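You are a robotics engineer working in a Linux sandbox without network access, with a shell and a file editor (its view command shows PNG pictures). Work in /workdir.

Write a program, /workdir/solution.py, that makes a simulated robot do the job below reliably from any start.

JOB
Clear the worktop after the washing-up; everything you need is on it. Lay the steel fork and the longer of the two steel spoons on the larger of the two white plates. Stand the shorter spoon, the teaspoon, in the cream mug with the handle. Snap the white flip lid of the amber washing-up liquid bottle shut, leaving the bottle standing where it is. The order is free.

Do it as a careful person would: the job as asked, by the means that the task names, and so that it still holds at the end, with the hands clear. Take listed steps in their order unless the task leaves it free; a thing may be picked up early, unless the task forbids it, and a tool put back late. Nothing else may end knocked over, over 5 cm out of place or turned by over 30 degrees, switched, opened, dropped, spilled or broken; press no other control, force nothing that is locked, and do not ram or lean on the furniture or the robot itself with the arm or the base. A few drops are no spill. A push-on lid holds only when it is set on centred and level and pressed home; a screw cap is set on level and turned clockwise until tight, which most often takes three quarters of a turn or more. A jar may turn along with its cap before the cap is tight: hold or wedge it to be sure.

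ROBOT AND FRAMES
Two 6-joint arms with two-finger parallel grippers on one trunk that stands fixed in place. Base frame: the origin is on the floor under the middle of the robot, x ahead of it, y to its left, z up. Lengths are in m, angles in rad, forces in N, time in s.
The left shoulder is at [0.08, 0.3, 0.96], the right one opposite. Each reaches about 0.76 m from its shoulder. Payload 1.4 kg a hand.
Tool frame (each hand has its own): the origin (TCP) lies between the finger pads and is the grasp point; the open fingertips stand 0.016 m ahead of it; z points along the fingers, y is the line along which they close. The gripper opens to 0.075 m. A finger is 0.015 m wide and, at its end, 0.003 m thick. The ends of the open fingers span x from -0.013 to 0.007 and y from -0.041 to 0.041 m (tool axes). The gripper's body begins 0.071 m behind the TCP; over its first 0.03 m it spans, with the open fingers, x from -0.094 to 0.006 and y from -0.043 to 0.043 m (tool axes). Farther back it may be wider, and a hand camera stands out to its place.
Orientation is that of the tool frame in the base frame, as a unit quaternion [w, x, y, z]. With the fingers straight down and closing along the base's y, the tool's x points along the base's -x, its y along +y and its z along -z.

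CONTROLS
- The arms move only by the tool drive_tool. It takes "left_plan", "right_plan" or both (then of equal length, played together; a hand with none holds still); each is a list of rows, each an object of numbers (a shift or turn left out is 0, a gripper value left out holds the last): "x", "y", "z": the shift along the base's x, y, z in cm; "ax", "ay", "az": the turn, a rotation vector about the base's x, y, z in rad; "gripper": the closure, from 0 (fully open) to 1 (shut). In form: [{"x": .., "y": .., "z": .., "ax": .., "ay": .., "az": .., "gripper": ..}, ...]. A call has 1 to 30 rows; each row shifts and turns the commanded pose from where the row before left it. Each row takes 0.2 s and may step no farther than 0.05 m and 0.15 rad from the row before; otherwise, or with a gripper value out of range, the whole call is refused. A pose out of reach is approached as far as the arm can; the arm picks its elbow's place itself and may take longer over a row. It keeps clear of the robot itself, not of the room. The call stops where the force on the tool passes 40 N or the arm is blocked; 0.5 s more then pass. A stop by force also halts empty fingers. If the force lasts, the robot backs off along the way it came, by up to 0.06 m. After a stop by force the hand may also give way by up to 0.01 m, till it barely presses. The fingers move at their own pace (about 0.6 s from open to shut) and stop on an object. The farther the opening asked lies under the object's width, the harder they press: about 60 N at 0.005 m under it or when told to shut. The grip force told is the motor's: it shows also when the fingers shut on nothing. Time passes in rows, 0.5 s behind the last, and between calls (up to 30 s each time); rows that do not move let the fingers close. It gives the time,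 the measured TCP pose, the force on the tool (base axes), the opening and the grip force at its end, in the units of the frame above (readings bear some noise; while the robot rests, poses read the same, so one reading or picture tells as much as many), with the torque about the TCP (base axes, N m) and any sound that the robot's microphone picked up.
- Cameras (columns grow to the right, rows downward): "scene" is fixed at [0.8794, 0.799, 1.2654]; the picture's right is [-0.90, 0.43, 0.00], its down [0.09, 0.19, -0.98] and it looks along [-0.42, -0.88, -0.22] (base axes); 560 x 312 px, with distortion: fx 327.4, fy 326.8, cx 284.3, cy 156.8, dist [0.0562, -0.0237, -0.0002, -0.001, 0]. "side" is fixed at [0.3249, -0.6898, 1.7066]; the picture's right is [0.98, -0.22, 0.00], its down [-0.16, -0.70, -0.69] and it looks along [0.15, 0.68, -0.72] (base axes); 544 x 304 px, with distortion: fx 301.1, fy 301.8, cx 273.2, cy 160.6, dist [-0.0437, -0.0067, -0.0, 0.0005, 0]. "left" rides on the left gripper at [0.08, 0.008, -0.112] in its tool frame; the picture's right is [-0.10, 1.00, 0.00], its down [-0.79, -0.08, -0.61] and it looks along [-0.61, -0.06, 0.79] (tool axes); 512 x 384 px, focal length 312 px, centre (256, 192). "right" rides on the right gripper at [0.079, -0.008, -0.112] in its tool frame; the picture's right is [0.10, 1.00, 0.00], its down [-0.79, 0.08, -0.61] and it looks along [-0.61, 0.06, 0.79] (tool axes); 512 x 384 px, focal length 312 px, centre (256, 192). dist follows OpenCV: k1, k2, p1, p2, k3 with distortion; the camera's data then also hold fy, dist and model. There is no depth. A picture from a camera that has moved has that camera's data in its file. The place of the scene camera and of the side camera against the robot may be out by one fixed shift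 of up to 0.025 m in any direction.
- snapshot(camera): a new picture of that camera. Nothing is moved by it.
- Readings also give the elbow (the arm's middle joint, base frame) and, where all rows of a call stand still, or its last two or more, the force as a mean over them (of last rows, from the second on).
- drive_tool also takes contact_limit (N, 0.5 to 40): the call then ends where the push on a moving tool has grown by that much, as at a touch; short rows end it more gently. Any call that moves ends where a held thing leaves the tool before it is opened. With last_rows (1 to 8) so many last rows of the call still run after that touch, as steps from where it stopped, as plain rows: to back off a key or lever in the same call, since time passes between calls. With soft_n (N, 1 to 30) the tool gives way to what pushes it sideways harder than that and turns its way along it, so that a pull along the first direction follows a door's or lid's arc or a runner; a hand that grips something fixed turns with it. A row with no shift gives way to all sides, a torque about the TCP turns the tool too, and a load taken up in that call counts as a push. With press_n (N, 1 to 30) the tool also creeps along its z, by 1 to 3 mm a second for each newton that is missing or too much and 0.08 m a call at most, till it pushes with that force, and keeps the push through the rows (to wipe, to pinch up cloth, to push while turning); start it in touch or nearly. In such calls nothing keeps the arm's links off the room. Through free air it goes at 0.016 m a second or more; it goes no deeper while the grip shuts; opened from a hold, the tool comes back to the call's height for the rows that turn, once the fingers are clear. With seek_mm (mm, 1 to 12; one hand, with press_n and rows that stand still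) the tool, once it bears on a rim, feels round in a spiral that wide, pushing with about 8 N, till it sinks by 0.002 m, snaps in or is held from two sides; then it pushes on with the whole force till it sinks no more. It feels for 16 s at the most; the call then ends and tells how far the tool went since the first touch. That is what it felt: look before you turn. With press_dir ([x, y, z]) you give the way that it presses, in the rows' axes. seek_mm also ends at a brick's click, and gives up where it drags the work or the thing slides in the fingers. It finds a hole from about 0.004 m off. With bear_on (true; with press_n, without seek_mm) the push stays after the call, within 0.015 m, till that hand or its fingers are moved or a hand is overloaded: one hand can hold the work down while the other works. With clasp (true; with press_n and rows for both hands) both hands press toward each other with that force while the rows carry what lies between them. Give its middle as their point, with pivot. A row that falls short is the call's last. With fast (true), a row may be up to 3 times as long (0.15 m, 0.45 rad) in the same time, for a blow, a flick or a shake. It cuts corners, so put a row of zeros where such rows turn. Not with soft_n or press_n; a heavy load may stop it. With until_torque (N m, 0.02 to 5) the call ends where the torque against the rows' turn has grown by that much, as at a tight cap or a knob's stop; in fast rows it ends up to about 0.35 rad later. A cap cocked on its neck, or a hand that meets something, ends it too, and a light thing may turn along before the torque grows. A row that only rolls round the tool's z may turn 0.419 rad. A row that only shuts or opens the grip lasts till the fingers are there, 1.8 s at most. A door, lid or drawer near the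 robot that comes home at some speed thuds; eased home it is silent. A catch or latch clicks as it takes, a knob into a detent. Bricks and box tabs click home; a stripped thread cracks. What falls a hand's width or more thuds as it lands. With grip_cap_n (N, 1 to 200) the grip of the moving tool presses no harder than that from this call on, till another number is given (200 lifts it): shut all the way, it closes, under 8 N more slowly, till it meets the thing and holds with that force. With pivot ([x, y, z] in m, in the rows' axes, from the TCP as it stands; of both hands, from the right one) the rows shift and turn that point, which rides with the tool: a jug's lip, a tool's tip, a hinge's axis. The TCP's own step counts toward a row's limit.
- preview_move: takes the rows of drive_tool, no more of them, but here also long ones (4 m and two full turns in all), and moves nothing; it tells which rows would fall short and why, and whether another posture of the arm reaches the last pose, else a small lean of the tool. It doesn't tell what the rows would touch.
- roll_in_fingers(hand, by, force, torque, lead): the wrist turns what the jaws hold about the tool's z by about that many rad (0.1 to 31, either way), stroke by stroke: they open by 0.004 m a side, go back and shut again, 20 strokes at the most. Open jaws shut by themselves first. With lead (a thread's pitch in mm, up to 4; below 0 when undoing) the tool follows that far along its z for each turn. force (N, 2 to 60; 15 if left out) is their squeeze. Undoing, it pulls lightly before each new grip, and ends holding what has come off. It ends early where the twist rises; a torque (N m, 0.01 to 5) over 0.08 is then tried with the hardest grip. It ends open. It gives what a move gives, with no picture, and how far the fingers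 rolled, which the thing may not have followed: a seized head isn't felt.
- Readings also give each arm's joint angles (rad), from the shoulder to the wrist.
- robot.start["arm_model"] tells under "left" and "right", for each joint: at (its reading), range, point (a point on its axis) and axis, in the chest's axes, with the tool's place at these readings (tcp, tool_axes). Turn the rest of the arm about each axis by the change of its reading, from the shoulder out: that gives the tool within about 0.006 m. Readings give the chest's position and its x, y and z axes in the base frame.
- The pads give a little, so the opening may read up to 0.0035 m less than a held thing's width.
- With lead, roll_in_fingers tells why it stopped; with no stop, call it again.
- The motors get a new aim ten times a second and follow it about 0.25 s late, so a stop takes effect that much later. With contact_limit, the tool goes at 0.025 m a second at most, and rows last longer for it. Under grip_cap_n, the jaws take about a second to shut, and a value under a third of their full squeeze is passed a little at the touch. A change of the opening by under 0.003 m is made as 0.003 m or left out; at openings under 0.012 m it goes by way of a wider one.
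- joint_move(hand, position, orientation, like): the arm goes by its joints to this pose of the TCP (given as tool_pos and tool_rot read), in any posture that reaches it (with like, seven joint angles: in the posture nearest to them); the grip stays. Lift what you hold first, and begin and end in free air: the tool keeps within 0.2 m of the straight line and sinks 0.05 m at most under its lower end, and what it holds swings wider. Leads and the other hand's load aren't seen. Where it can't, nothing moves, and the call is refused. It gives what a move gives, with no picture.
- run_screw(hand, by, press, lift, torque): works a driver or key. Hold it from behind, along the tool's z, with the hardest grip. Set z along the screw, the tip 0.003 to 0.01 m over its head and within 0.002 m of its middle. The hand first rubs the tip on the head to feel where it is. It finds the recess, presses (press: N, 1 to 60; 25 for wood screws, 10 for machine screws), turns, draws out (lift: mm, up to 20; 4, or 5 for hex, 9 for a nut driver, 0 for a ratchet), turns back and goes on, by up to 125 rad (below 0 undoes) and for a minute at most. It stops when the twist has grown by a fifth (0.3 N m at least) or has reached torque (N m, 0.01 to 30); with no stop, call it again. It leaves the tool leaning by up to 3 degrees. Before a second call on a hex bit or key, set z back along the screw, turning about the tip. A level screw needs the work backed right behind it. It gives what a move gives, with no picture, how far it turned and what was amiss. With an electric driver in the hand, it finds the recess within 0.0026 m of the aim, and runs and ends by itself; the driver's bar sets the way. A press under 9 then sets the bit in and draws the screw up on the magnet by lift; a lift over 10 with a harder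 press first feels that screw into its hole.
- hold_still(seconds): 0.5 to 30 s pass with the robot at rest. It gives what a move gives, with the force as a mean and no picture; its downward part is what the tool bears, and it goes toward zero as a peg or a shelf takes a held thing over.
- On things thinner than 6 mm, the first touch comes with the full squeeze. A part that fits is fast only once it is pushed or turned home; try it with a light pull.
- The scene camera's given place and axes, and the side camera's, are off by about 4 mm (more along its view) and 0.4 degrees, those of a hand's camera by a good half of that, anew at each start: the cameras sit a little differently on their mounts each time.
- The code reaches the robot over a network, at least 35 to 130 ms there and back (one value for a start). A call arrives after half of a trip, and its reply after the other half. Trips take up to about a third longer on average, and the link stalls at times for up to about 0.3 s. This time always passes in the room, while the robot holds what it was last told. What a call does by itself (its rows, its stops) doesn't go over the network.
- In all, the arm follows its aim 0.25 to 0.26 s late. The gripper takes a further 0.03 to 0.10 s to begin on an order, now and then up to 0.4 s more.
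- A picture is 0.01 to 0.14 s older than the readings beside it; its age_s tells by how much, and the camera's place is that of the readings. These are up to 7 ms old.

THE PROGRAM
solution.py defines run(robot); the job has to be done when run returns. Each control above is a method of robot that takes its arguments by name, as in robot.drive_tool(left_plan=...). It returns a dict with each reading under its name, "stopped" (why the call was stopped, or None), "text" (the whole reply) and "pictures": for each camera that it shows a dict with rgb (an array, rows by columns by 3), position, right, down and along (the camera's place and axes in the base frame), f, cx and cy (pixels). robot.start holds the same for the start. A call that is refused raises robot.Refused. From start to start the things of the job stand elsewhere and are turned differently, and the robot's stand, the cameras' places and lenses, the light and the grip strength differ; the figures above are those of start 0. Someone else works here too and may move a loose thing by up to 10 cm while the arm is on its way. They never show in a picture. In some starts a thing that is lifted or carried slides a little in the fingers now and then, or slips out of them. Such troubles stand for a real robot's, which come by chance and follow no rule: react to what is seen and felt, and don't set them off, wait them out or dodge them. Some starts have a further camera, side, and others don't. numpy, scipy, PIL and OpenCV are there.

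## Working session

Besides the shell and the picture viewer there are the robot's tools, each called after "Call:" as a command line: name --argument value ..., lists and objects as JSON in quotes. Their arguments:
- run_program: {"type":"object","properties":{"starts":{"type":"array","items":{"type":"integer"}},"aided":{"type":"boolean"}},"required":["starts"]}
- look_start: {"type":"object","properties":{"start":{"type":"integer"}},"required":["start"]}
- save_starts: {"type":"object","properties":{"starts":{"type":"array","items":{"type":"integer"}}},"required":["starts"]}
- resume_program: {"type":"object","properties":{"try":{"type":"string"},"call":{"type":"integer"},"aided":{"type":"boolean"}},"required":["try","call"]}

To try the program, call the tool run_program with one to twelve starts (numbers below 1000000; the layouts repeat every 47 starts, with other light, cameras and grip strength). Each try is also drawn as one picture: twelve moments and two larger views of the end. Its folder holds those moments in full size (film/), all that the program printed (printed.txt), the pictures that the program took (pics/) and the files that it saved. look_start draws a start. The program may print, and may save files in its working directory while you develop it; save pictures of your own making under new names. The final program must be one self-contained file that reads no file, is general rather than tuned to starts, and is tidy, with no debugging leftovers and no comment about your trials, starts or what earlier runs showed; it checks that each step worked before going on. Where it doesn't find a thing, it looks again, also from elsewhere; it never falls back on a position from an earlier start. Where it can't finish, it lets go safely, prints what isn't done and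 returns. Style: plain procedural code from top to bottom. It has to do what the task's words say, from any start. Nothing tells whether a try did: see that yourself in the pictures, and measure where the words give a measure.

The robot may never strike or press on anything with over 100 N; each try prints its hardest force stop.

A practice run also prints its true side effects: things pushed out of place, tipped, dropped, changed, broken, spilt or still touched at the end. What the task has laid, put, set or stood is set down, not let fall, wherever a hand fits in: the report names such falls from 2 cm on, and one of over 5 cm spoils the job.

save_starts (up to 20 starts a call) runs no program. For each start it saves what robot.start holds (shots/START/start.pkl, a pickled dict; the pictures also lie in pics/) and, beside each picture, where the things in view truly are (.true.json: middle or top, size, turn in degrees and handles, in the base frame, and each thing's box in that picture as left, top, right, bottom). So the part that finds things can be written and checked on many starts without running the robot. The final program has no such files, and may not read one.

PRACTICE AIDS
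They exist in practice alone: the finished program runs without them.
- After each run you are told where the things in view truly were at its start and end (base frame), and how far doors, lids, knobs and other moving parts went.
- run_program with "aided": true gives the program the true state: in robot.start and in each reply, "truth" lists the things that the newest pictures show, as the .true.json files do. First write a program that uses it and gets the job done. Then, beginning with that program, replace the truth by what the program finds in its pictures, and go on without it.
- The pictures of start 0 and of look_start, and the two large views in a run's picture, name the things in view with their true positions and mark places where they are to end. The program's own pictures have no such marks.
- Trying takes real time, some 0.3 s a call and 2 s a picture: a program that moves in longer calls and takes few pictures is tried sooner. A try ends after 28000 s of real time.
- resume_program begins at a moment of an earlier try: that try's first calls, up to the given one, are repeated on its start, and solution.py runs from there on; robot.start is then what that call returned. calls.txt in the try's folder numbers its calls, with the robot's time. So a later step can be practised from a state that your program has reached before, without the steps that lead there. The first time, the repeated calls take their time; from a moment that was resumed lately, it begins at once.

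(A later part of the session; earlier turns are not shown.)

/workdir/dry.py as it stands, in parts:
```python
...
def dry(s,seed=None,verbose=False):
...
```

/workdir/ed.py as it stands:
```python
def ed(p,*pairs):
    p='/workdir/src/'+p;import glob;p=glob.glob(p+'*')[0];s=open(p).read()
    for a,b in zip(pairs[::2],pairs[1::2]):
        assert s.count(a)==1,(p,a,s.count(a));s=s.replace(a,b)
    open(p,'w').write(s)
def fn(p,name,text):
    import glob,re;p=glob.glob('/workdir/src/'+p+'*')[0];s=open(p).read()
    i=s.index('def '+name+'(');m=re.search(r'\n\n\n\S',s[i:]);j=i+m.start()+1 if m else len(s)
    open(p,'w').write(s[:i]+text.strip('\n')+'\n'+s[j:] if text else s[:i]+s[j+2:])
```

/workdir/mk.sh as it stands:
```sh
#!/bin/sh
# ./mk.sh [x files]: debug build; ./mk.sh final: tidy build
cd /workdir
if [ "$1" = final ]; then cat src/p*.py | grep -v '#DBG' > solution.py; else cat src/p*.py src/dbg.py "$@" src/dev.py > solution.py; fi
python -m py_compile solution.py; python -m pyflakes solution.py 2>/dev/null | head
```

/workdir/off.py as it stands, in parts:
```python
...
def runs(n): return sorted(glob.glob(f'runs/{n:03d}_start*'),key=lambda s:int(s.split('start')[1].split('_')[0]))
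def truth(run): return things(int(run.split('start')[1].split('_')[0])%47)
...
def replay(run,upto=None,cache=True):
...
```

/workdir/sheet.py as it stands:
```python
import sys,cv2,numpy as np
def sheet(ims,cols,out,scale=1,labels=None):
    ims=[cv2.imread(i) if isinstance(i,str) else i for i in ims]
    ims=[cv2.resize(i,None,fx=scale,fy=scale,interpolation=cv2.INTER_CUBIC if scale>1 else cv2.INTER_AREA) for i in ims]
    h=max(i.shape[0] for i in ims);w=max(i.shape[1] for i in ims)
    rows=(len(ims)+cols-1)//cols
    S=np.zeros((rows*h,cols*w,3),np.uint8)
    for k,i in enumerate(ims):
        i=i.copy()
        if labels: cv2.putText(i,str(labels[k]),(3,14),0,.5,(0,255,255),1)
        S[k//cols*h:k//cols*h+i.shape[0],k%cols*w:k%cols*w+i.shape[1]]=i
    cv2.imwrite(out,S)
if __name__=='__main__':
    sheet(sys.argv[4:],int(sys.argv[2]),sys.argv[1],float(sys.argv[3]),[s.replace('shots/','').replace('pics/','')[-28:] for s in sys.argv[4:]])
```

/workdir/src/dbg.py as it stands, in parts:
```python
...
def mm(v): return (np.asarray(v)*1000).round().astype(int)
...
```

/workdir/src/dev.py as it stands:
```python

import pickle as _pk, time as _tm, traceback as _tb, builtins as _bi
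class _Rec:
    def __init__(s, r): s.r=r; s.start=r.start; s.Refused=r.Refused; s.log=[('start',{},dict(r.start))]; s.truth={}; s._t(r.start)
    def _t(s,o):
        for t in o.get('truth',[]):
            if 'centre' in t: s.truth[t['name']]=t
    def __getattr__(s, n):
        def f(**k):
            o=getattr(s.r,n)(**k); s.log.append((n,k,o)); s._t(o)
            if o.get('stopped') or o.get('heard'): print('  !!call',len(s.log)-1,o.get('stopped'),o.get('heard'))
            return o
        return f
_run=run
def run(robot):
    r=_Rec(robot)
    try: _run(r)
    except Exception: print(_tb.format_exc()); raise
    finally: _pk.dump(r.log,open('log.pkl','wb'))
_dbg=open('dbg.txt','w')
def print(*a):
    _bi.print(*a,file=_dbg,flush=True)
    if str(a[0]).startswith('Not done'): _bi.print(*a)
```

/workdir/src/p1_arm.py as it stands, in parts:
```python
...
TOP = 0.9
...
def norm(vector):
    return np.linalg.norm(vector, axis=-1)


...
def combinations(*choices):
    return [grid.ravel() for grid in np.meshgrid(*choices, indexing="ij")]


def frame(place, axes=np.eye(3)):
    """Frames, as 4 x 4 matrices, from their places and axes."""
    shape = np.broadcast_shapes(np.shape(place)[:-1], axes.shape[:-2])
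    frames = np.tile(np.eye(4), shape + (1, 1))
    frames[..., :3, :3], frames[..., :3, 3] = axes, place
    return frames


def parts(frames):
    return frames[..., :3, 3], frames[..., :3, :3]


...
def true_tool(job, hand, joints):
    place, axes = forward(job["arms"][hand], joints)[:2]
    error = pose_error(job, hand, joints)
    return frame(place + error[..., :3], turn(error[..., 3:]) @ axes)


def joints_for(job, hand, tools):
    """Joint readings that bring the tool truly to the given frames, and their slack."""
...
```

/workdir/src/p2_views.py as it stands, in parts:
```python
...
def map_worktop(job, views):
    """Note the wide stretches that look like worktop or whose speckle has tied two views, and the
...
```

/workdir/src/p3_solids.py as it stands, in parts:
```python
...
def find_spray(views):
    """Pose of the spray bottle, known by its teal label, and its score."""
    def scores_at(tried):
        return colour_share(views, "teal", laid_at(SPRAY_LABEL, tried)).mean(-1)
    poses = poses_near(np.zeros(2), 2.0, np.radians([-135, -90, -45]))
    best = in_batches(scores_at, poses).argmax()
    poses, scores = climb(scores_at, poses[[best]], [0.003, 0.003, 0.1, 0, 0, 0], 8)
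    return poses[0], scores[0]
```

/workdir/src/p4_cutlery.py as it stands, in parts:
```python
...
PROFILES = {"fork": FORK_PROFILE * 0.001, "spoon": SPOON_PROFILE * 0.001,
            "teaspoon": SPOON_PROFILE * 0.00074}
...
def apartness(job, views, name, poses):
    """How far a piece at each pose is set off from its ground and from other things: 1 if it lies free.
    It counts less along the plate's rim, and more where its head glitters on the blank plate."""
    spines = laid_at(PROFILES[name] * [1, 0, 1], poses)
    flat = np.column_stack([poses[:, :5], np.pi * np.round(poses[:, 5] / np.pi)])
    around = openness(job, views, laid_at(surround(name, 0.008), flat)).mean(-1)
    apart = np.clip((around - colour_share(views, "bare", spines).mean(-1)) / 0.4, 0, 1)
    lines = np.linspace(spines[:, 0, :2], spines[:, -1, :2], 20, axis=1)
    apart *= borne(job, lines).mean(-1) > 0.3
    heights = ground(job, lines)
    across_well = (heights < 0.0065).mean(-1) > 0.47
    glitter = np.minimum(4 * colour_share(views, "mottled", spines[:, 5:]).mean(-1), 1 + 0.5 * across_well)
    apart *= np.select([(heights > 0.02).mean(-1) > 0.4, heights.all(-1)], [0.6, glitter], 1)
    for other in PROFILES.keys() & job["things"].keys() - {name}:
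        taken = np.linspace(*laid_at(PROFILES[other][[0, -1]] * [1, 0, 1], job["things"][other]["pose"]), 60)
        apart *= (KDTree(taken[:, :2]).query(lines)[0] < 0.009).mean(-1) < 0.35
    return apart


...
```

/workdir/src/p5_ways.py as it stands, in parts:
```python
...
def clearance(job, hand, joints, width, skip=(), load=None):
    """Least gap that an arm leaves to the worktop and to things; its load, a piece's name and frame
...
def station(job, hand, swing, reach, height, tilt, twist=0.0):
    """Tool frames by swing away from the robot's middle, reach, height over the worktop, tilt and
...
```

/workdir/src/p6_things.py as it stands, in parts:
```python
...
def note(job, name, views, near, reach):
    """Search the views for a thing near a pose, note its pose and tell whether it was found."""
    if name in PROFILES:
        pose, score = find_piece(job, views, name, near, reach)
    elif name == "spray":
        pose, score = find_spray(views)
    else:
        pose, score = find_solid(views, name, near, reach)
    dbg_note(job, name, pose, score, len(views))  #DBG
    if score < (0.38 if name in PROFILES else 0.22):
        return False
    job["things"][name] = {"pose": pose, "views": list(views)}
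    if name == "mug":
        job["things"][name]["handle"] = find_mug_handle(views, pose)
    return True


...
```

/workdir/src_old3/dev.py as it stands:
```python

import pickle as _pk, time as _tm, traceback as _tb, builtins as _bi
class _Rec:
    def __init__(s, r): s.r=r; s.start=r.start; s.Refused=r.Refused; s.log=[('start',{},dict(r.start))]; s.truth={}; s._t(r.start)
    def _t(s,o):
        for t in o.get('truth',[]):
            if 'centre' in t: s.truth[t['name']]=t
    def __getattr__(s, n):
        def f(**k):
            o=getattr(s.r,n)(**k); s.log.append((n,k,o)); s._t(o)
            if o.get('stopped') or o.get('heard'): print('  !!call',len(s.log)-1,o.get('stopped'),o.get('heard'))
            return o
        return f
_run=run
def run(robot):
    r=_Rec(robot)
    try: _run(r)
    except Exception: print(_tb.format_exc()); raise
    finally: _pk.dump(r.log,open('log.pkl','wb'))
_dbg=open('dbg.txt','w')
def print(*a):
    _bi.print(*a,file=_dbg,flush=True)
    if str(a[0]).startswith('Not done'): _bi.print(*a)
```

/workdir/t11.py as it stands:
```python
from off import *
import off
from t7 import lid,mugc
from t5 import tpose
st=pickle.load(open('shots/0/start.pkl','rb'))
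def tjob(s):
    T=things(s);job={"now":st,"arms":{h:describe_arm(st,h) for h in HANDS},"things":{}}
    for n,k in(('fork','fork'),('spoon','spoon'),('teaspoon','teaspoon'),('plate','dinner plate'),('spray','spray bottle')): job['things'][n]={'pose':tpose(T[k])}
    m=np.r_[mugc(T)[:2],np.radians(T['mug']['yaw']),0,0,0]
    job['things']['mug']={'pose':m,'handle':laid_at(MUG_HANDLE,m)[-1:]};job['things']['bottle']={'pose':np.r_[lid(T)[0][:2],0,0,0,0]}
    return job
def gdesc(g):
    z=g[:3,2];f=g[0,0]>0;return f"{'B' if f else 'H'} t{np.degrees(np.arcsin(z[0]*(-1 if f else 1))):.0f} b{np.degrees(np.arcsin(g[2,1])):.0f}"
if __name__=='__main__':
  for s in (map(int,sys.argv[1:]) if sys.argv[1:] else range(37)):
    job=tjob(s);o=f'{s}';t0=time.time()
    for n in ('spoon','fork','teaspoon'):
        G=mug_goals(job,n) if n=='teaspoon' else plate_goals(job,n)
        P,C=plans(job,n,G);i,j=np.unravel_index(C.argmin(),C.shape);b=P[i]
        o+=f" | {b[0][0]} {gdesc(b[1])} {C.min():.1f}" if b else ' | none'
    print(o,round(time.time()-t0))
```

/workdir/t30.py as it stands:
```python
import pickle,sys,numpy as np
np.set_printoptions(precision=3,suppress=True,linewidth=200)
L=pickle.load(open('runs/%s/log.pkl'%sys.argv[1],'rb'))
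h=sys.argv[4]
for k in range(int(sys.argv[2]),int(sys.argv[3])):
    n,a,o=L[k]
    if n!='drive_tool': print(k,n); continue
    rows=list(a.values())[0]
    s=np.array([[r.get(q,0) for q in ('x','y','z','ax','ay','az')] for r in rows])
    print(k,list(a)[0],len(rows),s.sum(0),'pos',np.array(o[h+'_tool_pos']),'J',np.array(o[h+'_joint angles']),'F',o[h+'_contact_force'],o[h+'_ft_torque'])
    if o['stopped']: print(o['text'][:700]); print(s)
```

```bash
cd /workdir && export OMP_NUM_THREADS=1 OPENBLAS_NUM_THREADS=1 && rm -rf src_old4 && cp -r src src_old4 && python - <<'E'
from ed import *
ed('p4','''        apart *= (KDTree(taken[:, :2]).query(lines)[0] < 0.009).mean(-1) < 0.35
''','''        away = KDTree(taken[:, :2]).query(lines)[0]
        apart *= ((away < 0.009).mean(-1) < 0.35) * (1 - 0.7 * np.exp(-(away / 0.026) ** 2).mean(-1))
''')
ed('p6','(0.38 if name in PROFILES else 0.22)','(0.48 if name in PROFILES else 0.22)')
E
timeout 280 python t38.py 17 16 2>&1 | tail -20; timeout 290 python t35.py 17 2>&1 | tail
```

```text
017_6: 0.39 off fork 156 d88 |
017_24: 0.38 off fork 153 d47 |
017_31: 0.26 off fork 160 d-87 |
017_32: 0.34 off fork 135 d12 |
017_33: 0.38 off fork 191 d-104 |
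017_34: 0.39 off fork 35 d-5 |
017_35: 0.32 off fork 141 d-144 |
017_36: 0.30 off fork 142 d-159 | 0.30 off fork 24 d-152 | 0.28 off fork 35 d8 | 0.41 off fork 107 d20 | 0.31 off fork 141 d-162 |
016_6:
016_11:
016_24: 0.33 off fork 143 d47 |
016_25: 0.33 off fork 162 d63 |
016_26: 0.42 off fork 138 d31 |
016_28: 0.25 off fork 141 d-152 |
016_29: 0.29 off fork 24 d5 |
016_30: 0.24 off fork 113 d-160 |
017_6: fR175 BAD5(3) 0.66(0.72) d3 r74 | fPR174 7(9) 0.80(0.79) | s 2(2) 0.86(0.77) | sP 4(9) 0.91(0.97) | tR176 3(3) 0.72(0.70) | sP 3(3) 0.81(0.85) |
017_24: fP 3(1) 0.74(0.76) | sP 3(5) 0.78(0.78) | t 3(2) 0.83(0.74) | t 2(2) 0.81(0.81) | sP 2(3) 0.90(0.93) |
017_31: f 2(3) 0.85(0.85) | f 1(2) 0.80(0.70) | f 1(4) 0.81(0.81) | fP 3(5) 0.92(0.94) | sP 4(5) 0.92(0.94) | fP 9(9) 0.82(0.82) | sP 4(5) 0.96(0.95) |
017_32: fP 2(3) 0.85(0.87) | sP 1(2) 0.66(0.69) | t 2(2) 0.87(0.87) | fP 3(3) 0.56(0.65) | sP 7(4) 0.66(0.76) |
017_33: fP 4(3) 0.88(0.88) | sP 3(2) 0.85(0.88) |
017_34: f 2(1) 0.92(0.83) | fP 3(2) 0.93(0.95) | s 2(1) 0.87(0.87) | sP 3(4) 0.79(0.79) | sP 3(4) 0.75(0.76) |
017_35: fP 1(2) 0.92(0.92) | sP 1(1) 0.78(0.82) | t 0(0) 0.87(0.80) |
017_36: fP 4(3) 0.97(0.97) | s BAD136(305) 0.13(0.31) d40 r1 | s BAD177(308) 0.14(0.46) d113 r1 |
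```

```bash
cd /workdir && export OMP_NUM_THREADS=1 OPENBLAS_NUM_THREADS=1 && timeout 560 python t35.py 016_24 016_25 016_26 016_28 016_29 016_30 015_19 015_20 015_21 015_22 014_13 2>&1 | tail -12; cat dry.py
```

```text
016_24: fP 3(2) 0.78(0.68) | sP 1(7) 0.75(0.66) |
016_25: f 1(1) 0.96(0.95) | fP 2(1) 0.87(0.78) | sP 2(3) 0.78(0.73) |
016_26: f 3(14) 0.87(0.52) | fP 2(1) 0.84(0.74) | s 3(3) 0.93(0.93) | sP 3(5) 0.69(0.60) | fP 2(2) 0.71(0.69) | sP 3(3) 0.85(0.77) |
016_28: fP 3(4) 0.98(0.88) | sP 2(3) 0.79(0.70) | t 1(1) 0.89(0.80) | t 1(1) 0.84(0.84) |
016_29: fP 3(2) 0.89(0.74) | sP 3(2) 0.73(0.65) | fP 3(1) 0.84(0.74) | sP 3(2) 0.73(0.64) |
016_30: fP 3(4) 0.94(0.87) | sP 2(2) 0.79(0.73) |
015_19: fP 5(21) 0.51(0.43) | s 3(3) 0.86(0.78) | sP 6(1) 0.70(0.59) | fP 1(5) 0.63(0.54) | sP 4(10) 0.71(0.55) |
015_20: f 2(5) 0.87(0.86) | f 1(7) 0.97(0.63) | f 1(1) 0.88(0.87) | fP 3(3) 0.76(0.68) | sP 4(4) 0.56(0.50) | t 1(1) 0.88(0.88) | fP 4(2) 0.75(0.69) | sP 5(5) 0.60(0.55) |
015_21: f 1(3) 0.94(0.86) | fP BAD19(1) 0.68(0.60) | sP 1(1) 0.74(0.67) | fP 1(1) 0.61(0.53) | sP 2(3) 0.55(0.48) |
015_22: fP 4(3) 0.91(0.84) | sP 2(2) 0.80(0.71) | fP 3(7) 0.66(0.58) | sP 3(3) 0.69(0.62) |
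014_13: f 1(1) 0.92(0.84) | f 1(1) 0.94(0.94) | f 2(2) 0.91(0.90) | f 1(1) 0.91(0.91) | fR175 2(1) 0.79(0.80) | fR175 2(2) 0.79(0.79) | fR175 3(2) 0.78(0.82) | s 1(1) 0.89(0.88) | sP 3(6) 0.97(0.80) |
# dry.py [-r] layouts: control flow + planning with perfect kinematics and stubbed vision; -r = random extra shifts of the pieces
import off
from off import *
from t11 import tjob
import builtins
def dry(s,seed=None,verbose=False):
    W=tjob(s)['things'];T=things(s);from t7 import lid
    start=pickle.load(open(f'shots/{s}/start.pkl','rb'));out=[];edge=W['spray']['pose'][0]-.13;J={}
    if seed is not None:
        rng=np.random.default_rng(seed*100+s)
        for n in PROFILES:
            for _ in range(200):
                p=W[n]['pose']+np.r_[rng.uniform(.04,.1)*level(np.float64(rng.uniform(0,6.3)))[:2],rng.uniform(-.6,.6),0,0,0];pts=laid_at(surround(n,.005),p)
                if pts[:,0].min()>edge and (pts[:,0]<edge+np.where(pts[:,1]<W['spray']['pose'][1]-.45,.22,.27)).all() and crowding({'things':W},n,piece_frame(p[None]),(n,))[0]<2.5: W[n]['pose']=p;break
    P0={n:W[n]['pose'][:3].round(2).tolist() for n in PROFILES}
    class R:
        Refused=KeyError;held=None;lid=70;truth={};log=[0]
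        def __init__(r): r.start=start;r.s={k:v for k,v in start.items()}
        def drive_tool(r,**k):
            (key,rows),=[(a,b) for a,b in k.items() if 'plan' in a];h=key[:-5];p,a=read_pose(r.s,h);r.s=dict(r.s,stopped=None,heard=None);arm=J['arms'][h] if J else None
            for w in rows:
                d=np.array([w.get(c,0) for c in 'xyz'])/100;t=np.array([w.get(c,0) for c in('ax','ay','az')]);assert norm(d)<=.05 and norm(t)<=.15
                p=p+d;a=turn(t)@a
                if arm and inverse(arm,p,a)[1]<-.01: out.append('LIMIT')
                if 'gripper' in w:
                    assert 0<=w['gripper']<=1
                    wd=(1-w['gripper'])*.075
                    if wd>.005 and r.held:
                        f=frame(p,a)@r.held[1];n=r.held[0];r.held=None
                        if abs(f[2,0])>.7: W.pop(n)
                        else: W[n]['pose']=resting({'things':W},n,flat_poses(f[None,:2,3],[heading(f[:3,0])]))[0]
                    if wd==0 and not r.held and r.s[h+'_width']>0:
                        for n in PROFILES.keys()&W.keys():
                            q=carried(np.linalg.inv(piece_frame(W[n]['pose']))@frame(p,a),FINGERTIP[None])[0]
                            if abs(q[0])<.097 and abs(q[1])<.012 and q[2]<.006: r.held=n,np.linalg.inv(backed(frame(p,a),.006))@piece_frame(W[n]['pose'])
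                    r.s[h+'_width']=.007 if r.held and wd==0 else wd
            cap=np.r_[W['bottle']['pose'][:2],TOP+CAP_TOP]
            if r.lid and norm(carried(frame(p,a),PAD[None])[0]-cap-.004*UP)<.012 and carried(frame(p,a),PAD[None])[0,2]<cap[2]+.009: r.lid=0;r.s['heard']='click'
            r.s[h+'_tool_pos']=p;r.s[h+'_tool_rot']=Rotation.from_matrix(a).as_quat()[[3,0,1,2]];return r.s
    r=R()
    def look(job,hand):
        J.update(job);arm=job['arms'][hand];t=tool_now(job,hand)
        v={'hand':hand,'rgb':np.zeros((290,512,3),np.uint8),'f':312.,'centre':np.float32([256,192]),'place':carried(t,arm['camera'][None])[0],'axes':t[:3,:3]@arm['camera_axes']};job['views'].append(v);return v
    def note(job,n,views,*a):
        if n in W: job['things'][n]=dict(W[n],views=[]);return True
    g=map_points(TOP,.025).reshape(-1,3);g=g[(g[:,0]>edge+.015)&(g[:,0]<edge+np.where(g[:,1]<W['spray']['pose'][1]-.55,.2,.24))]
    def travel(job,hand,tool,load=None):
        ok=TR(job,hand,tool,load)
        if not ok: out.append('NOWAY:'+sys._getframe(1).f_code.co_name)
        return ok
    def pr(*a):
        if verbose: builtins.print(*a)
        if a[0]=='==': out.append(f'{a[1][:2]} {a[2][0]} {a[3]} {str(a[4])[0]};')
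        if str(a[0]).startswith('Not'): out.append(' '.join(a).upper())
    vars(off).update(look=look,note=note,confirm=lambda *a:True,find_piece=lambda j,v,n,*a:(W[n]['pose'],1),map_worktop=lambda *a:0,find_solid=lambda v,n,*a:(W[n]['pose'],1),print=pr,travel=travel,
        on_worktop=lambda job,p,m:((p[...,0]>edge+.015)&(p[...,0]<edge+.225)&(ground(job,p)==0)),
        find_leaning_handle=lambda v,m:(np.r_[m[0]+.045,m[1],1.02],float('teaspoon' not in W)),cap_shift=lambda *a:(np.zeros(3),1),read_lid=lambda *a:(lid(T)[1],np.radians(r.lid),1))
    off.run(r);o=' '.join(dict.fromkeys(out) if 'LIMIT' in out else out);return o+(str(P0) if 'NOT' in o and seed is not None else '')
TR=off.travel
if __name__=='__main__':
    A=sys.argv[1:];seed=int(A.pop(0)[2:]) if A and A[0].startswith('-r') else None
    for s in (map(int,A) if A else range(37)):
        o=dry(s,seed,len(A)==1)
        if A or any(w in o for w in('NO','LIMIT')): print(s,o,flush=True)
```

```bash
cd /workdir && export OMP_NUM_THREADS=1 OPENBLAS_NUM_THREADS=1 && cat > t39.py <<'E'
# carried paths in dry runs: distance behind the front edge and height at 1/4, 1/2, 3/4 of the way, least gap
import off,dry
from off import *
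FO=off.follow;out=[]
def follow(job,hand,postures,step):
    f=sys._getframe(1)
    if f.f_code.co_name=='travel' and f.f_locals['load']:
        load=f.f_locals['load'];m=parts(true_tool(job,hand,postures)@load[1])[0][[0,4,8,12,18]];g=clearance(job,hand,postures,.007,(),load)
        out.append(f"{load[0][0]} m{mm(m[:,0]-job['front'])//10} h{mm(m[:,2]-TOP)//10} g{mm(g[0])},{mm(g[2:-2].min())}".replace('[ ','[').replace('  ',' '))
    return FO(job,hand,postures,step)
off.follow=follow
def one(s):
    out.clear();o=dry.dry(s);return f"{s}: "+' | '.join(out)+(' '+o if 'NO' in o else '')
if __name__=='__main__':
    from multiprocessing import Pool
    for o in Pool(2).imap(one,map(int,sys.argv[1:])): print(o,flush=True)
E
sed -i 's/map_worktop=lambda \*a:0/map_worktop=lambda job,v:job.update(front=edge+.01)/' dry.py
time python t39.py 36 0 4 13 20 25 31 34
python - <<'E'
from off import *
for r in runs(17):
    job=replay(r,70);map_worktop(job,job['views'][:12]);print(r[-7:],round(job['front']-(truth(r)['spray bottle']['centre'][0]-.13),3),end=' ')
E
```

```text
36: f m[22 21 20 18 15] h[4 5 5 6 5] g46,33 | s m[2 3 3 2 8] h[4 6 8 10 7] g43,38 | t m[3 5 6 4 8] h[4 9 14 19 17] g46,39
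0: f m[14 15 16 15 14] h[4 5 5 6 5] g41,33 | s m[11 11 12 12 11] h[4 5 6 7 5] g34,33 | t m[6 9 10 10 11] h[4 8 12 16 17] g46,44
4: f m[14 14 14 14 13] h[4 5 6 7 5] g41,31 | s m[11 13 14 15 16] h[4 5 7 8 6] g39,32 | t m[15 13 11 10 6] h[4 4 4 4 4] g45,46 | t m[3 5 6 7 14] h[4 9 14 19 17] g46,39
13: f m[14 15 16 15 14] h[4 5 5 6 5] g46,33 | s m[3 6 8 9 10] h[4 5 6 6 5] g46,32 | t m[14 15 15 14 9] h[4 10 15 19 16] g46,29
20: f m[28 26 23 20 15] h[4 5 5 6 5] g45,33 | s m[7 9 9 10 9] h[4 5 6 6 5] g46,32 | t m[11 10 9 8 7] h[4 4 4 4 4] g46,46 | t m[5 10 12 13 13] h[4 12 21 29 21] g39,50
25: f m[13 14 15 15 14] h[4 5 5 6 5] g46,35 | s m[1 5 8 9 11] h[4 5 6 7 5] g44,32 | t m[12 12 12 11 18] h[4 10 15 20 17] g40,31
31: f m[21 20 18 17 14] h[4 5 5 6 5] g46,33 | s m[0 4 7 9 12] h[4 6 7 7 6] g46,34 | t m[10 14 16 17 17] h[4 7 11 15 16] g46,33
34: f m[14 15 15 15 15] h[4 5 5 6 5] g38,32 | s m[5 7 8 9 9] h[4 5 6 7 5] g46,33 | t m[10 11 11 11 13] h[4 10 15 19 17] g46,30
_start6 -0.009 start24 -0.01 start31 -0.01 start32 -0.009 start33 -0.01 start34 -0.011 start35 0.012 start36 -0.011 
real	0m29.211s
user	0m54.869s
sys	0m0.512s
```

```bash
cd /workdir && export OMP_NUM_THREADS=1 OPENBLAS_NUM_THREADS=1 && sed -i 's/front=edge+.01/front=edge-.01/' dry.py && python - <<'E'
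from ed import *
fn('p5','travel','''def fall_risk(job, points):
    """How bad a fall from each point would be: the worse, the higher and the nearer the front edge."""
    drop, inside = np.maximum(points[..., 2] - TOP, 0), np.maximum(points[..., 0] - job["front"], -0.03)
    return 2.5 * drop + np.exp(-inside / (0.03 + 0.6 * drop))


def travel(job, hand, tool, load=None):
    """Go to a tool frame through free air, by a detour if need be; tell whether it got there.
    A load is carried low and well over the worktop."""
    first, last = job["arms"][hand]["aim"], joints_for(job, hand, tool)[0]
    swing, reach, height = combinations(np.arange(-55, 40, 15), [0.2, 0.3, 0.42], [0.12, 0.2, 0.28])
    detours = np.column_stack(combinations([0, -0.14, -0.07, 0.05, 0.1], [0, -0.08, 0.08],
                                           [0, 0.015, 0.03, 0.06, 0.12]))
    vias, slack = joints_for(job, hand, np.concatenate([
        frame(detours) @ true_tool(job, hand, 0.5 * (first + last)),
        station(job, hand, swing, reach, height, 280 * height - 18)]))
    vias[:, 5] = 0.5 * (first[5] + last[5])
    vias = np.vstack([0.5 * (first + last), vias[slack > 0.04]])
    paths = np.concatenate([np.linspace(first, vias, 12, axis=1), np.linspace(vias, last, 12, axis=1)], 1)
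    gaps = clearance(job, hand, paths, job["now"][hand + "_width"], (), load)
    costs = norm(np.diff(paths, axis=1)).sum(-1) + (np.maximum(0.035 - gaps, 0) ** 2).sum(-1) / 0.025**2
    if load:
        costs += 14 * fall_risk(job, parts(true_tool(job, hand, paths) @ load[1])[0]).mean(-1)
    costs[gaps.min(-1) < min(0.005, gaps[0, 0] - 0.002)] = np.inf
    return np.isfinite(costs.min()) and follow(job, hand, paths[costs.argmin()], 0.02 if load else 0.03)
''')
E
sed -n 78,112p src/p5_ways.py; time python t39.py 36 0 4 13 20 25 31 34 1 2 3 5 7 8
```

```text
def station(job, hand, swing, reach, height, tilt, twist=0.0):
    """Tool frames by swing away from the robot's middle, reach, height over the worktop, tilt and
    twist of the fingers, the angles in degrees."""
    swing, reach, height, tilt, twist = np.broadcast_arrays(swing, reach, height, tilt, twist)
    ahead = SIDE[hand] * np.radians(swing)
    place = reach[..., None] * level(ahead) + (TOP + height[..., None]) * UP
    twisted = turn(-SIDE[hand] * np.radians(twist)[..., None] * UP)
    return frame(job["arms"][hand]["points"][0] * [1, 1, 0] + place,
                 tool_axes(ahead, np.radians(tilt)) @ twisted)


def fall_risk(job, points):
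    """How bad a fall from each point would be: the worse, the higher and the nearer the front edge."""
    drop, inside = np.maximum(points[..., 2] - TOP, 0), np.maximum(points[..., 0] - job["front"], -0.03)
    return 2.5 * drop + np.exp(-inside / (0.03 + 0.6 * drop))


def travel(job, hand, tool, load=None):
    """Go to a tool frame through free air, by a detour if need be; tell whether it got there.
    A load is carried low and well over the worktop."""
    first, last = job["arms"][hand]["aim"], joints_for(job, hand, tool)[0]
    swing, reach, height = combinations(np.arange(-55, 40, 15), [0.2, 0.3, 0.42], [0.12, 0.2, 0.28])
    detours = np.column_stack(combinations([0, -0.14, -0.07, 0.05, 0.1], [0, -0.08, 0.08],
                                           [0, 0.015, 0.03, 0.06, 0.12]))
    vias, slack = joints_for(job, hand, np.concatenate([
        frame(detours) @ true_tool(job, hand, 0.5 * (first + last)),
        station(job, hand, swing, reach, height, 280 * height - 18)]))
    vias[:, 5] = 0.5 * (first[5] + last[5])
    vias = np.vstack([0.5 * (first + last), vias[slack > 0.04]])
    paths = np.concatenate([np.linspace(first, vias, 12, axis=1), np.linspace(vias, last, 12, axis=1)], 1)
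    gaps = clearance(job, hand, paths, job["now"][hand + "_width"], (), load)
    costs = norm(np.diff(paths, axis=1)).sum(-1) + (np.maximum(0.035 - gaps, 0) ** 2).sum(-1) / 0.025**2
    if load:
36: f m[24 23 22 20 17] h[4 5 5 6 5] g46,33 | s m[4 8 10 11 12] h[4 5 5 5 4] g43,28 | t m[5 12 18 22 18] h[4 5 6 8 13] g46,6
0: f m[16 17 18 17 16] h[4 5 5 6 5] g41,33 | s m[13 13 14 14 13] h[4 5 5 6 5] g34,28 | t m[8 14 19 22 18] h[4 7 9 10 15] g46,19
4: f m[16 16 16 15 14] h[4 5 5 5 5] g41,29 | s m[13 14 16 17 18] h[4 5 5 6 5] g39,28 | t m[17 15 13 12 8] h[4 4 4 4 4] g45,46 | t m[5 8 11 13 19] h[4 6 10 13 15] g46,13
13: f m[16 17 18 17 16] h[4 5 5 6 5] g46,33 | s m[5 10 14 17 15] h[4 5 5 5 4] g46,24 | t m[16 19 21 22 16] h[4 5 7 8 14] g46,15
20: f m[30 28 25 22 17] h[4 5 5 6 5] g45,33 | s m[9 13 15 17 14] h[4 5 6 6 5] g46,28 | t m[13 14 15 15 11] h[4 4 4 4 4] g46,47 | t m[7 12 17 20 17] h[4 4 5 6 13] g39,6
25: f m[15 16 17 17 16] h[4 5 5 6 5] g46,35 | s m[3 9 13 15 14] h[4 5 5 6 5] g44,21 | t m[14 13 13 12 20] h[4 5 8 10 13] g40,9
31: f m[23 22 20 19 16] h[4 5 5 6 5] g46,33 | s m[2 8 13 16 16] h[4 6 6 6 5] g46,27 | t m[12 19 25 29 24] h[4 5 7 9 15] g46,30
34: f m[16 17 17 17 17] h[4 5 5 6 5] g38,32 | s m[7 9 11 12 13] h[4 5 5 6 5] g46,26 | t m[12 14 15 16 17] h[4 5 7 10 14] g46,11
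1: f m[16 16 16 16 14] h[4 5 5 6 5] g46,29 | s m[6 11 16 19 18] h[4 5 5 5 5] g45,25 | t m[6 9 12 13 20] h[4 9 14 18 17] g46,29
2: f m[13 16 19 21 17] h[4 5 6 6 5] g46,31 | s m[2 7 12 16 15] h[4 5 6 5 5] g46,25 | t m[9 17 24 29 27] h[4 4 5 7 14] g46,19
3: f m[20 19 18 17 15] h[4 5 5 5 5] g40,28 | s m[6 11 15 17 16] h[4 5 5 6 5] g46,33 | t m[9 15 21 25 22] h[4 4 6 8 15] g38,26
5: f m[20 22 23 24 19] h[4 4 5 5 5] g45,26 | s m[3 8 11 12 13] h[4 5 6 6 5] g34,32 | t m[18 17 15 14 11] h[4 4 4 4 4] g46,46 | t m[9 11 12 12 20] h[4 6 9 10 12] g46,37
7: f m[5 10 14 16 13] h[4 5 6 6 5] g46,24 | s m[13 14 15 15 15] h[4 4 4 5 5] g35,25 | t m[8 15 22 26 26] h[4 4 5 7 14] g43,22
8: f m[20 19 19 18 16] h[4 5 5 6 5] g44,29 | s m[13 15 16 16 16] h[4 5 6 6 5] g39,28 | t m[6 9 11 12 16] h[4 6 9 10 12] g46,20
real	0m48.390s
user	1m32.521s
sys	0m0.692s
```

```bash
cd /workdir && export OMP_NUM_THREADS=1 OPENBLAS_NUM_THREADS=1 && python - <<'E'
from ed import *
ed('p5','np.maximum(points[..., 0] - job["front"], -0.03)','np.clip(points[..., 0] - job["front"], -0.03, 0.12)',
'''        costs += 14 * fall_risk(job, parts(true_tool(job, hand, paths) @ load[1])[0]).mean(-1)
''','''        risks = fall_risk(job, parts(true_tool(job, hand, paths) @ load[1])[0])
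        costs += (0.5 * risks + 100 * np.maximum(0.025 - gaps, 0)).sum(-1)
''')
E
time python t39.py 36 0 4 13 20 25 31 34 1 2 3 5 7 8 | sed 's/f m[^|]*| //'
```

```text
36: s m[4 8 10 11 12] h[4 5 5 5 4] g43,28 | t m[5 9 11 13 16] h[4 9 15 20 16] g46,34
0: s m[13 13 14 14 13] h[4 5 5 6 5] g34,28 | t m[8 12 15 17 16] h[4 7 11 13 16] g46,26
4: s m[13 15 16 16 16] h[4 5 5 6 5] g39,28 | t m[17 15 13 12 8] h[4 4 4 4 4] g45,46 | t m[5 7 8 9 16] h[4 9 14 19 17] g46,39
13: s m[5 8 10 10 11] h[4 5 5 5 5] g46,29 | t m[16 20 22 23 16] h[4 6 8 10 15] g46,27
20: s m[9 11 11 12 11] h[4 5 6 6 5] g46,32 | t m[13 12 11 10 9] h[4 4 4 4 4] g46,46 | t m[7 12 17 20 17] h[4 6 8 9 14] g39,18
25: s m[3 7 10 10 12] h[4 5 5 6 5] g44,31 | t m[14 12 9 7 17] h[4 8 12 13 16] g40,26
31: s m[2 6 10 11 13] h[4 5 6 6 5] g46,33 | t m[12 19 25 29 24] h[4 5 7 9 15] g46,30
34: s m[7 9 10 11 11] h[4 5 5 6 5] g46,28 | t m[12 11 10 9 14] h[4 7 10 14 16] g46,25
1: s m[6 9 12 14 16] h[4 4 5 5 5] g45,27 | t m[6 9 12 13 20] h[4 9 14 18 17] g46,29
2: s m[2 7 12 16 15] h[4 5 6 5 5] g46,25 | t m[9 17 24 29 28] h[4 4 6 7 15] g46,30
3: s m[6 11 15 17 16] h[4 5 5 6 5] g46,33 | t m[9 15 21 25 22] h[4 4 6 8 15] g38,26
5: s m[3 8 11 12 13] h[4 5 6 6 5] g34,32 | t m[18 17 15 14 11] h[4 4 4 4 4] g46,46 | t m[9 11 12 12 20] h[4 6 9 10 12] g46,37
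7: s m[13 14 15 15 13] h[4 5 6 6 5] g35,27 | t m[8 15 22 26 26] h[4 4 5 7 14] g43,22
8: s m[13 14 15 16 17] h[4 5 5 6 5] g39,29 | t m[6 10 13 14 15] h[4 9 14 19 16] g46,28
real	0m47.856s
user	1m30.857s
sys	0m0.587s
```

```bash
cd /workdir && export OMP_NUM_THREADS=1 OPENBLAS_NUM_THREADS=1 && python - <<'E'
from ed import *
fn('p5','fall_risk','''def fall_risk(job, points):
    """How bad a fall from each point would be: the worse, the higher it is and the farther from the
    middle of the free strip between the front edge and the sink."""
    drop = np.maximum(points[..., 2] - TOP, 0)
    inside = np.clip(0.14 - np.abs(points[..., 0] - job["front"] - 0.14), -0.03, 0.12)
    return 2.5 * drop + np.exp(-inside / (0.03 + 0.6 * drop))
''')
E
time python t39.py 36 0 4 13 20 25 31 34 1 2 3 5 7 8 | sed 's/f m[^|]*| //'
```

```text
36: s m[4 8 10 11 12] h[4 5 5 5 4] g43,28 | t m[5 9 11 13 16] h[4 9 15 20 16] g46,34
0: s m[13 13 14 14 13] h[4 5 5 6 5] g34,28 | t m[8 12 15 17 16] h[4 7 11 13 16] g46,26
4: s m[13 15 16 16 16] h[4 5 5 6 5] g39,28 | t m[17 15 13 12 8] h[4 4 4 4 4] g45,46 | t m[5 7 8 9 16] h[4 9 14 19 17] g46,39
13: s m[5 8 10 10 11] h[4 5 5 5 5] g46,29 | t m[16 16 15 13 11] h[4 7 11 15 16] g46,25
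20: s m[9 11 11 12 11] h[4 5 6 6 5] g46,32 | t m[13 12 11 10 9] h[4 4 4 4 4] g46,46 | t m[7 10 13 15 15] h[4 6 9 12 15] g39,16
25: s m[3 7 10 10 12] h[4 5 5 6 5] g44,31 | t m[14 12 9 7 17] h[4 8 12 13 16] g40,26
31: s m[2 6 10 11 13] h[4 5 6 6 5] g46,33 | t m[12 12 11 10 20] h[4 6 8 10 13] g46,25
34: s m[7 9 10 11 11] h[4 5 5 6 5] g46,28 | t m[12 11 10 9 14] h[4 7 10 14 16] g46,25
1: s m[6 9 12 14 16] h[4 4 5 5 5] g45,27 | t m[6 9 12 12 19] h[4 9 14 18 17] g46,28
2: s m[2 7 12 16 15] h[4 5 6 5 5] g46,25 | t m[9 10 11 12 19] h[4 7 10 13 15] g46,20
3: s m[6 11 15 17 16] h[4 5 5 6 5] g46,33 | t m[9 12 14 15 17] h[4 7 11 14 16] g38,25
5: s m[3 8 11 12 13] h[4 5 6 6 5] g34,32 | t m[18 17 15 14 11] h[4 4 4 4 4] g46,46 | t m[9 10 10 10 17] h[4 7 10 13 15] g46,19
7: s m[13 14 15 15 13] h[4 5 6 6 5] g35,27 | t m[8 10 11 12 18] h[4 8 13 18 17] g43,31
8: s m[13 15 16 16 16] h[4 5 6 6 5] g39,28 | t m[6 10 13 14 15] h[4 9 14 19 16] g46,28
real	0m48.749s
user	1m33.301s
sys	0m0.609s
```

```bash
cd /workdir && export OMP_NUM_THREADS=1 OPENBLAS_NUM_THREADS=1 && python - <<'E'
from ed import *
ed('p5','100 * np.maximum(0.025 - gaps, 0)','300 * np.maximum(0.026 - gaps, 0)')
E
python t39.py 36 20 2 5 31 25 9 10 | sed 's/f m[^|]*| //'; ./mk.sh; grep -c flip solution.py; grep -n "x_flip\|FLIP" solution.py | head -3; grep -A12 "end c93" runs/017_start6/dbg.txt | cut -c1-330 | head -4; python t30.py 017_start6 92 97 left | cut -c1-200 | grep -v "^left_\|^right_\|^ \[\|^\[\[\|^time\|^chest"
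```

```text
36: s m[4 8 10 11 12] h[4 5 5 5 4] g43,28 | t m[5 9 11 13 16] h[4 9 15 20 16] g46,34
20: s m[9 11 11 12 11] h[4 5 6 6 5] g46,32 | t m[13 12 11 10 9] h[4 4 4 4 4] g46,46 | t m[7 11 14 15 15] h[4 9 15 20 17] g39,28
2: s m[2 8 12 15 14] h[4 5 6 5 5] g46,26 | t m[9 13 14 14 18] h[4 8 13 17 17] g46,35
5: s m[3 8 11 12 13] h[4 5 6 6 5] g34,32 | t m[18 17 15 14 11] h[4 4 4 4 4] g46,46 | t m[9 11 13 13 18] h[4 9 14 19 17] g46,42
31: s m[2 6 10 11 13] h[4 5 6 6 5] g46,33 | t m[12 12 11 10 20] h[4 6 8 10 13] g46,25
25: s m[3 7 10 10 12] h[4 5 5 6 5] g44,31 | t m[14 12 9 7 17] h[4 8 12 13 16] g40,26
9: s m[13 15 16 16 16] h[4 5 6 6 5] g34,35 | t m[17 16 13 10 18] h[4 10 14 16 16] g46,32
10: s m[4 9 11 12 11] h[4 5 5 6 5] g46,35 | t m[18 14 10 8 11] h[4 4 4 4 4] g21,30 | t m[15 17 15 11 11] h[4 10 16 20 16] g46,32
7
  end c93 tipz 29 err [ 3 -4 16] [-1.3 -1.1 -0.1] F [ 2. -3. 11.] w 0.0232 51.7
  !!call 94 stopped in row 1 (left hand): the force on the tool passed its limit at 40 N (the readings are from after the stop); the commanded pose is now the measured one None
note fork [ 0.467 -0.063 -0.222  0.013  0.12   3.242] 0.79 v21+3 truth [0.462, -0.056, 0.922] -13.0 174
## FLIP spoon inf
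92 snapshot
93 left_plan 3 [-0.004 -0.003 -0.593 -0.    -0.     0.   ] pos [ 0.518 -0.06   0.931] J [0.679 0.902 0.    0.794 0.838 1.723 0.421] F [2.3, -2.7, 10.6] [0.1, -0.09, 0.0]
94 left_plan 2 [0 0 0 0 0 0] pos [ 0.516 -0.059  0.921] J [0.677 0.916 0.    0.801 0.838 1.719 0.421] F [0.4, 0.0, 0.5] [-0.02, -0.01, 0.01]
95 left_plan 7 [-4.244  2.301  5.422  0.014  0.002  0.   ] pos [ 0.478 -0.036  0.967] J [0.691 0.698 0.    0.995 0.881 1.726 0.422] F [4.3, -3.1, 0.8] [-0.05, -0.03, -0.05]
96 left_plan 2 [0 0 0 0 0 0] pos [ 0.476 -0.034  0.966] J [0.695 0.695 0.    1.    0.888 1.735 0.428] F [-0.6, 0.8, -1.3] [-0.01, 0.0, -0.05]
```

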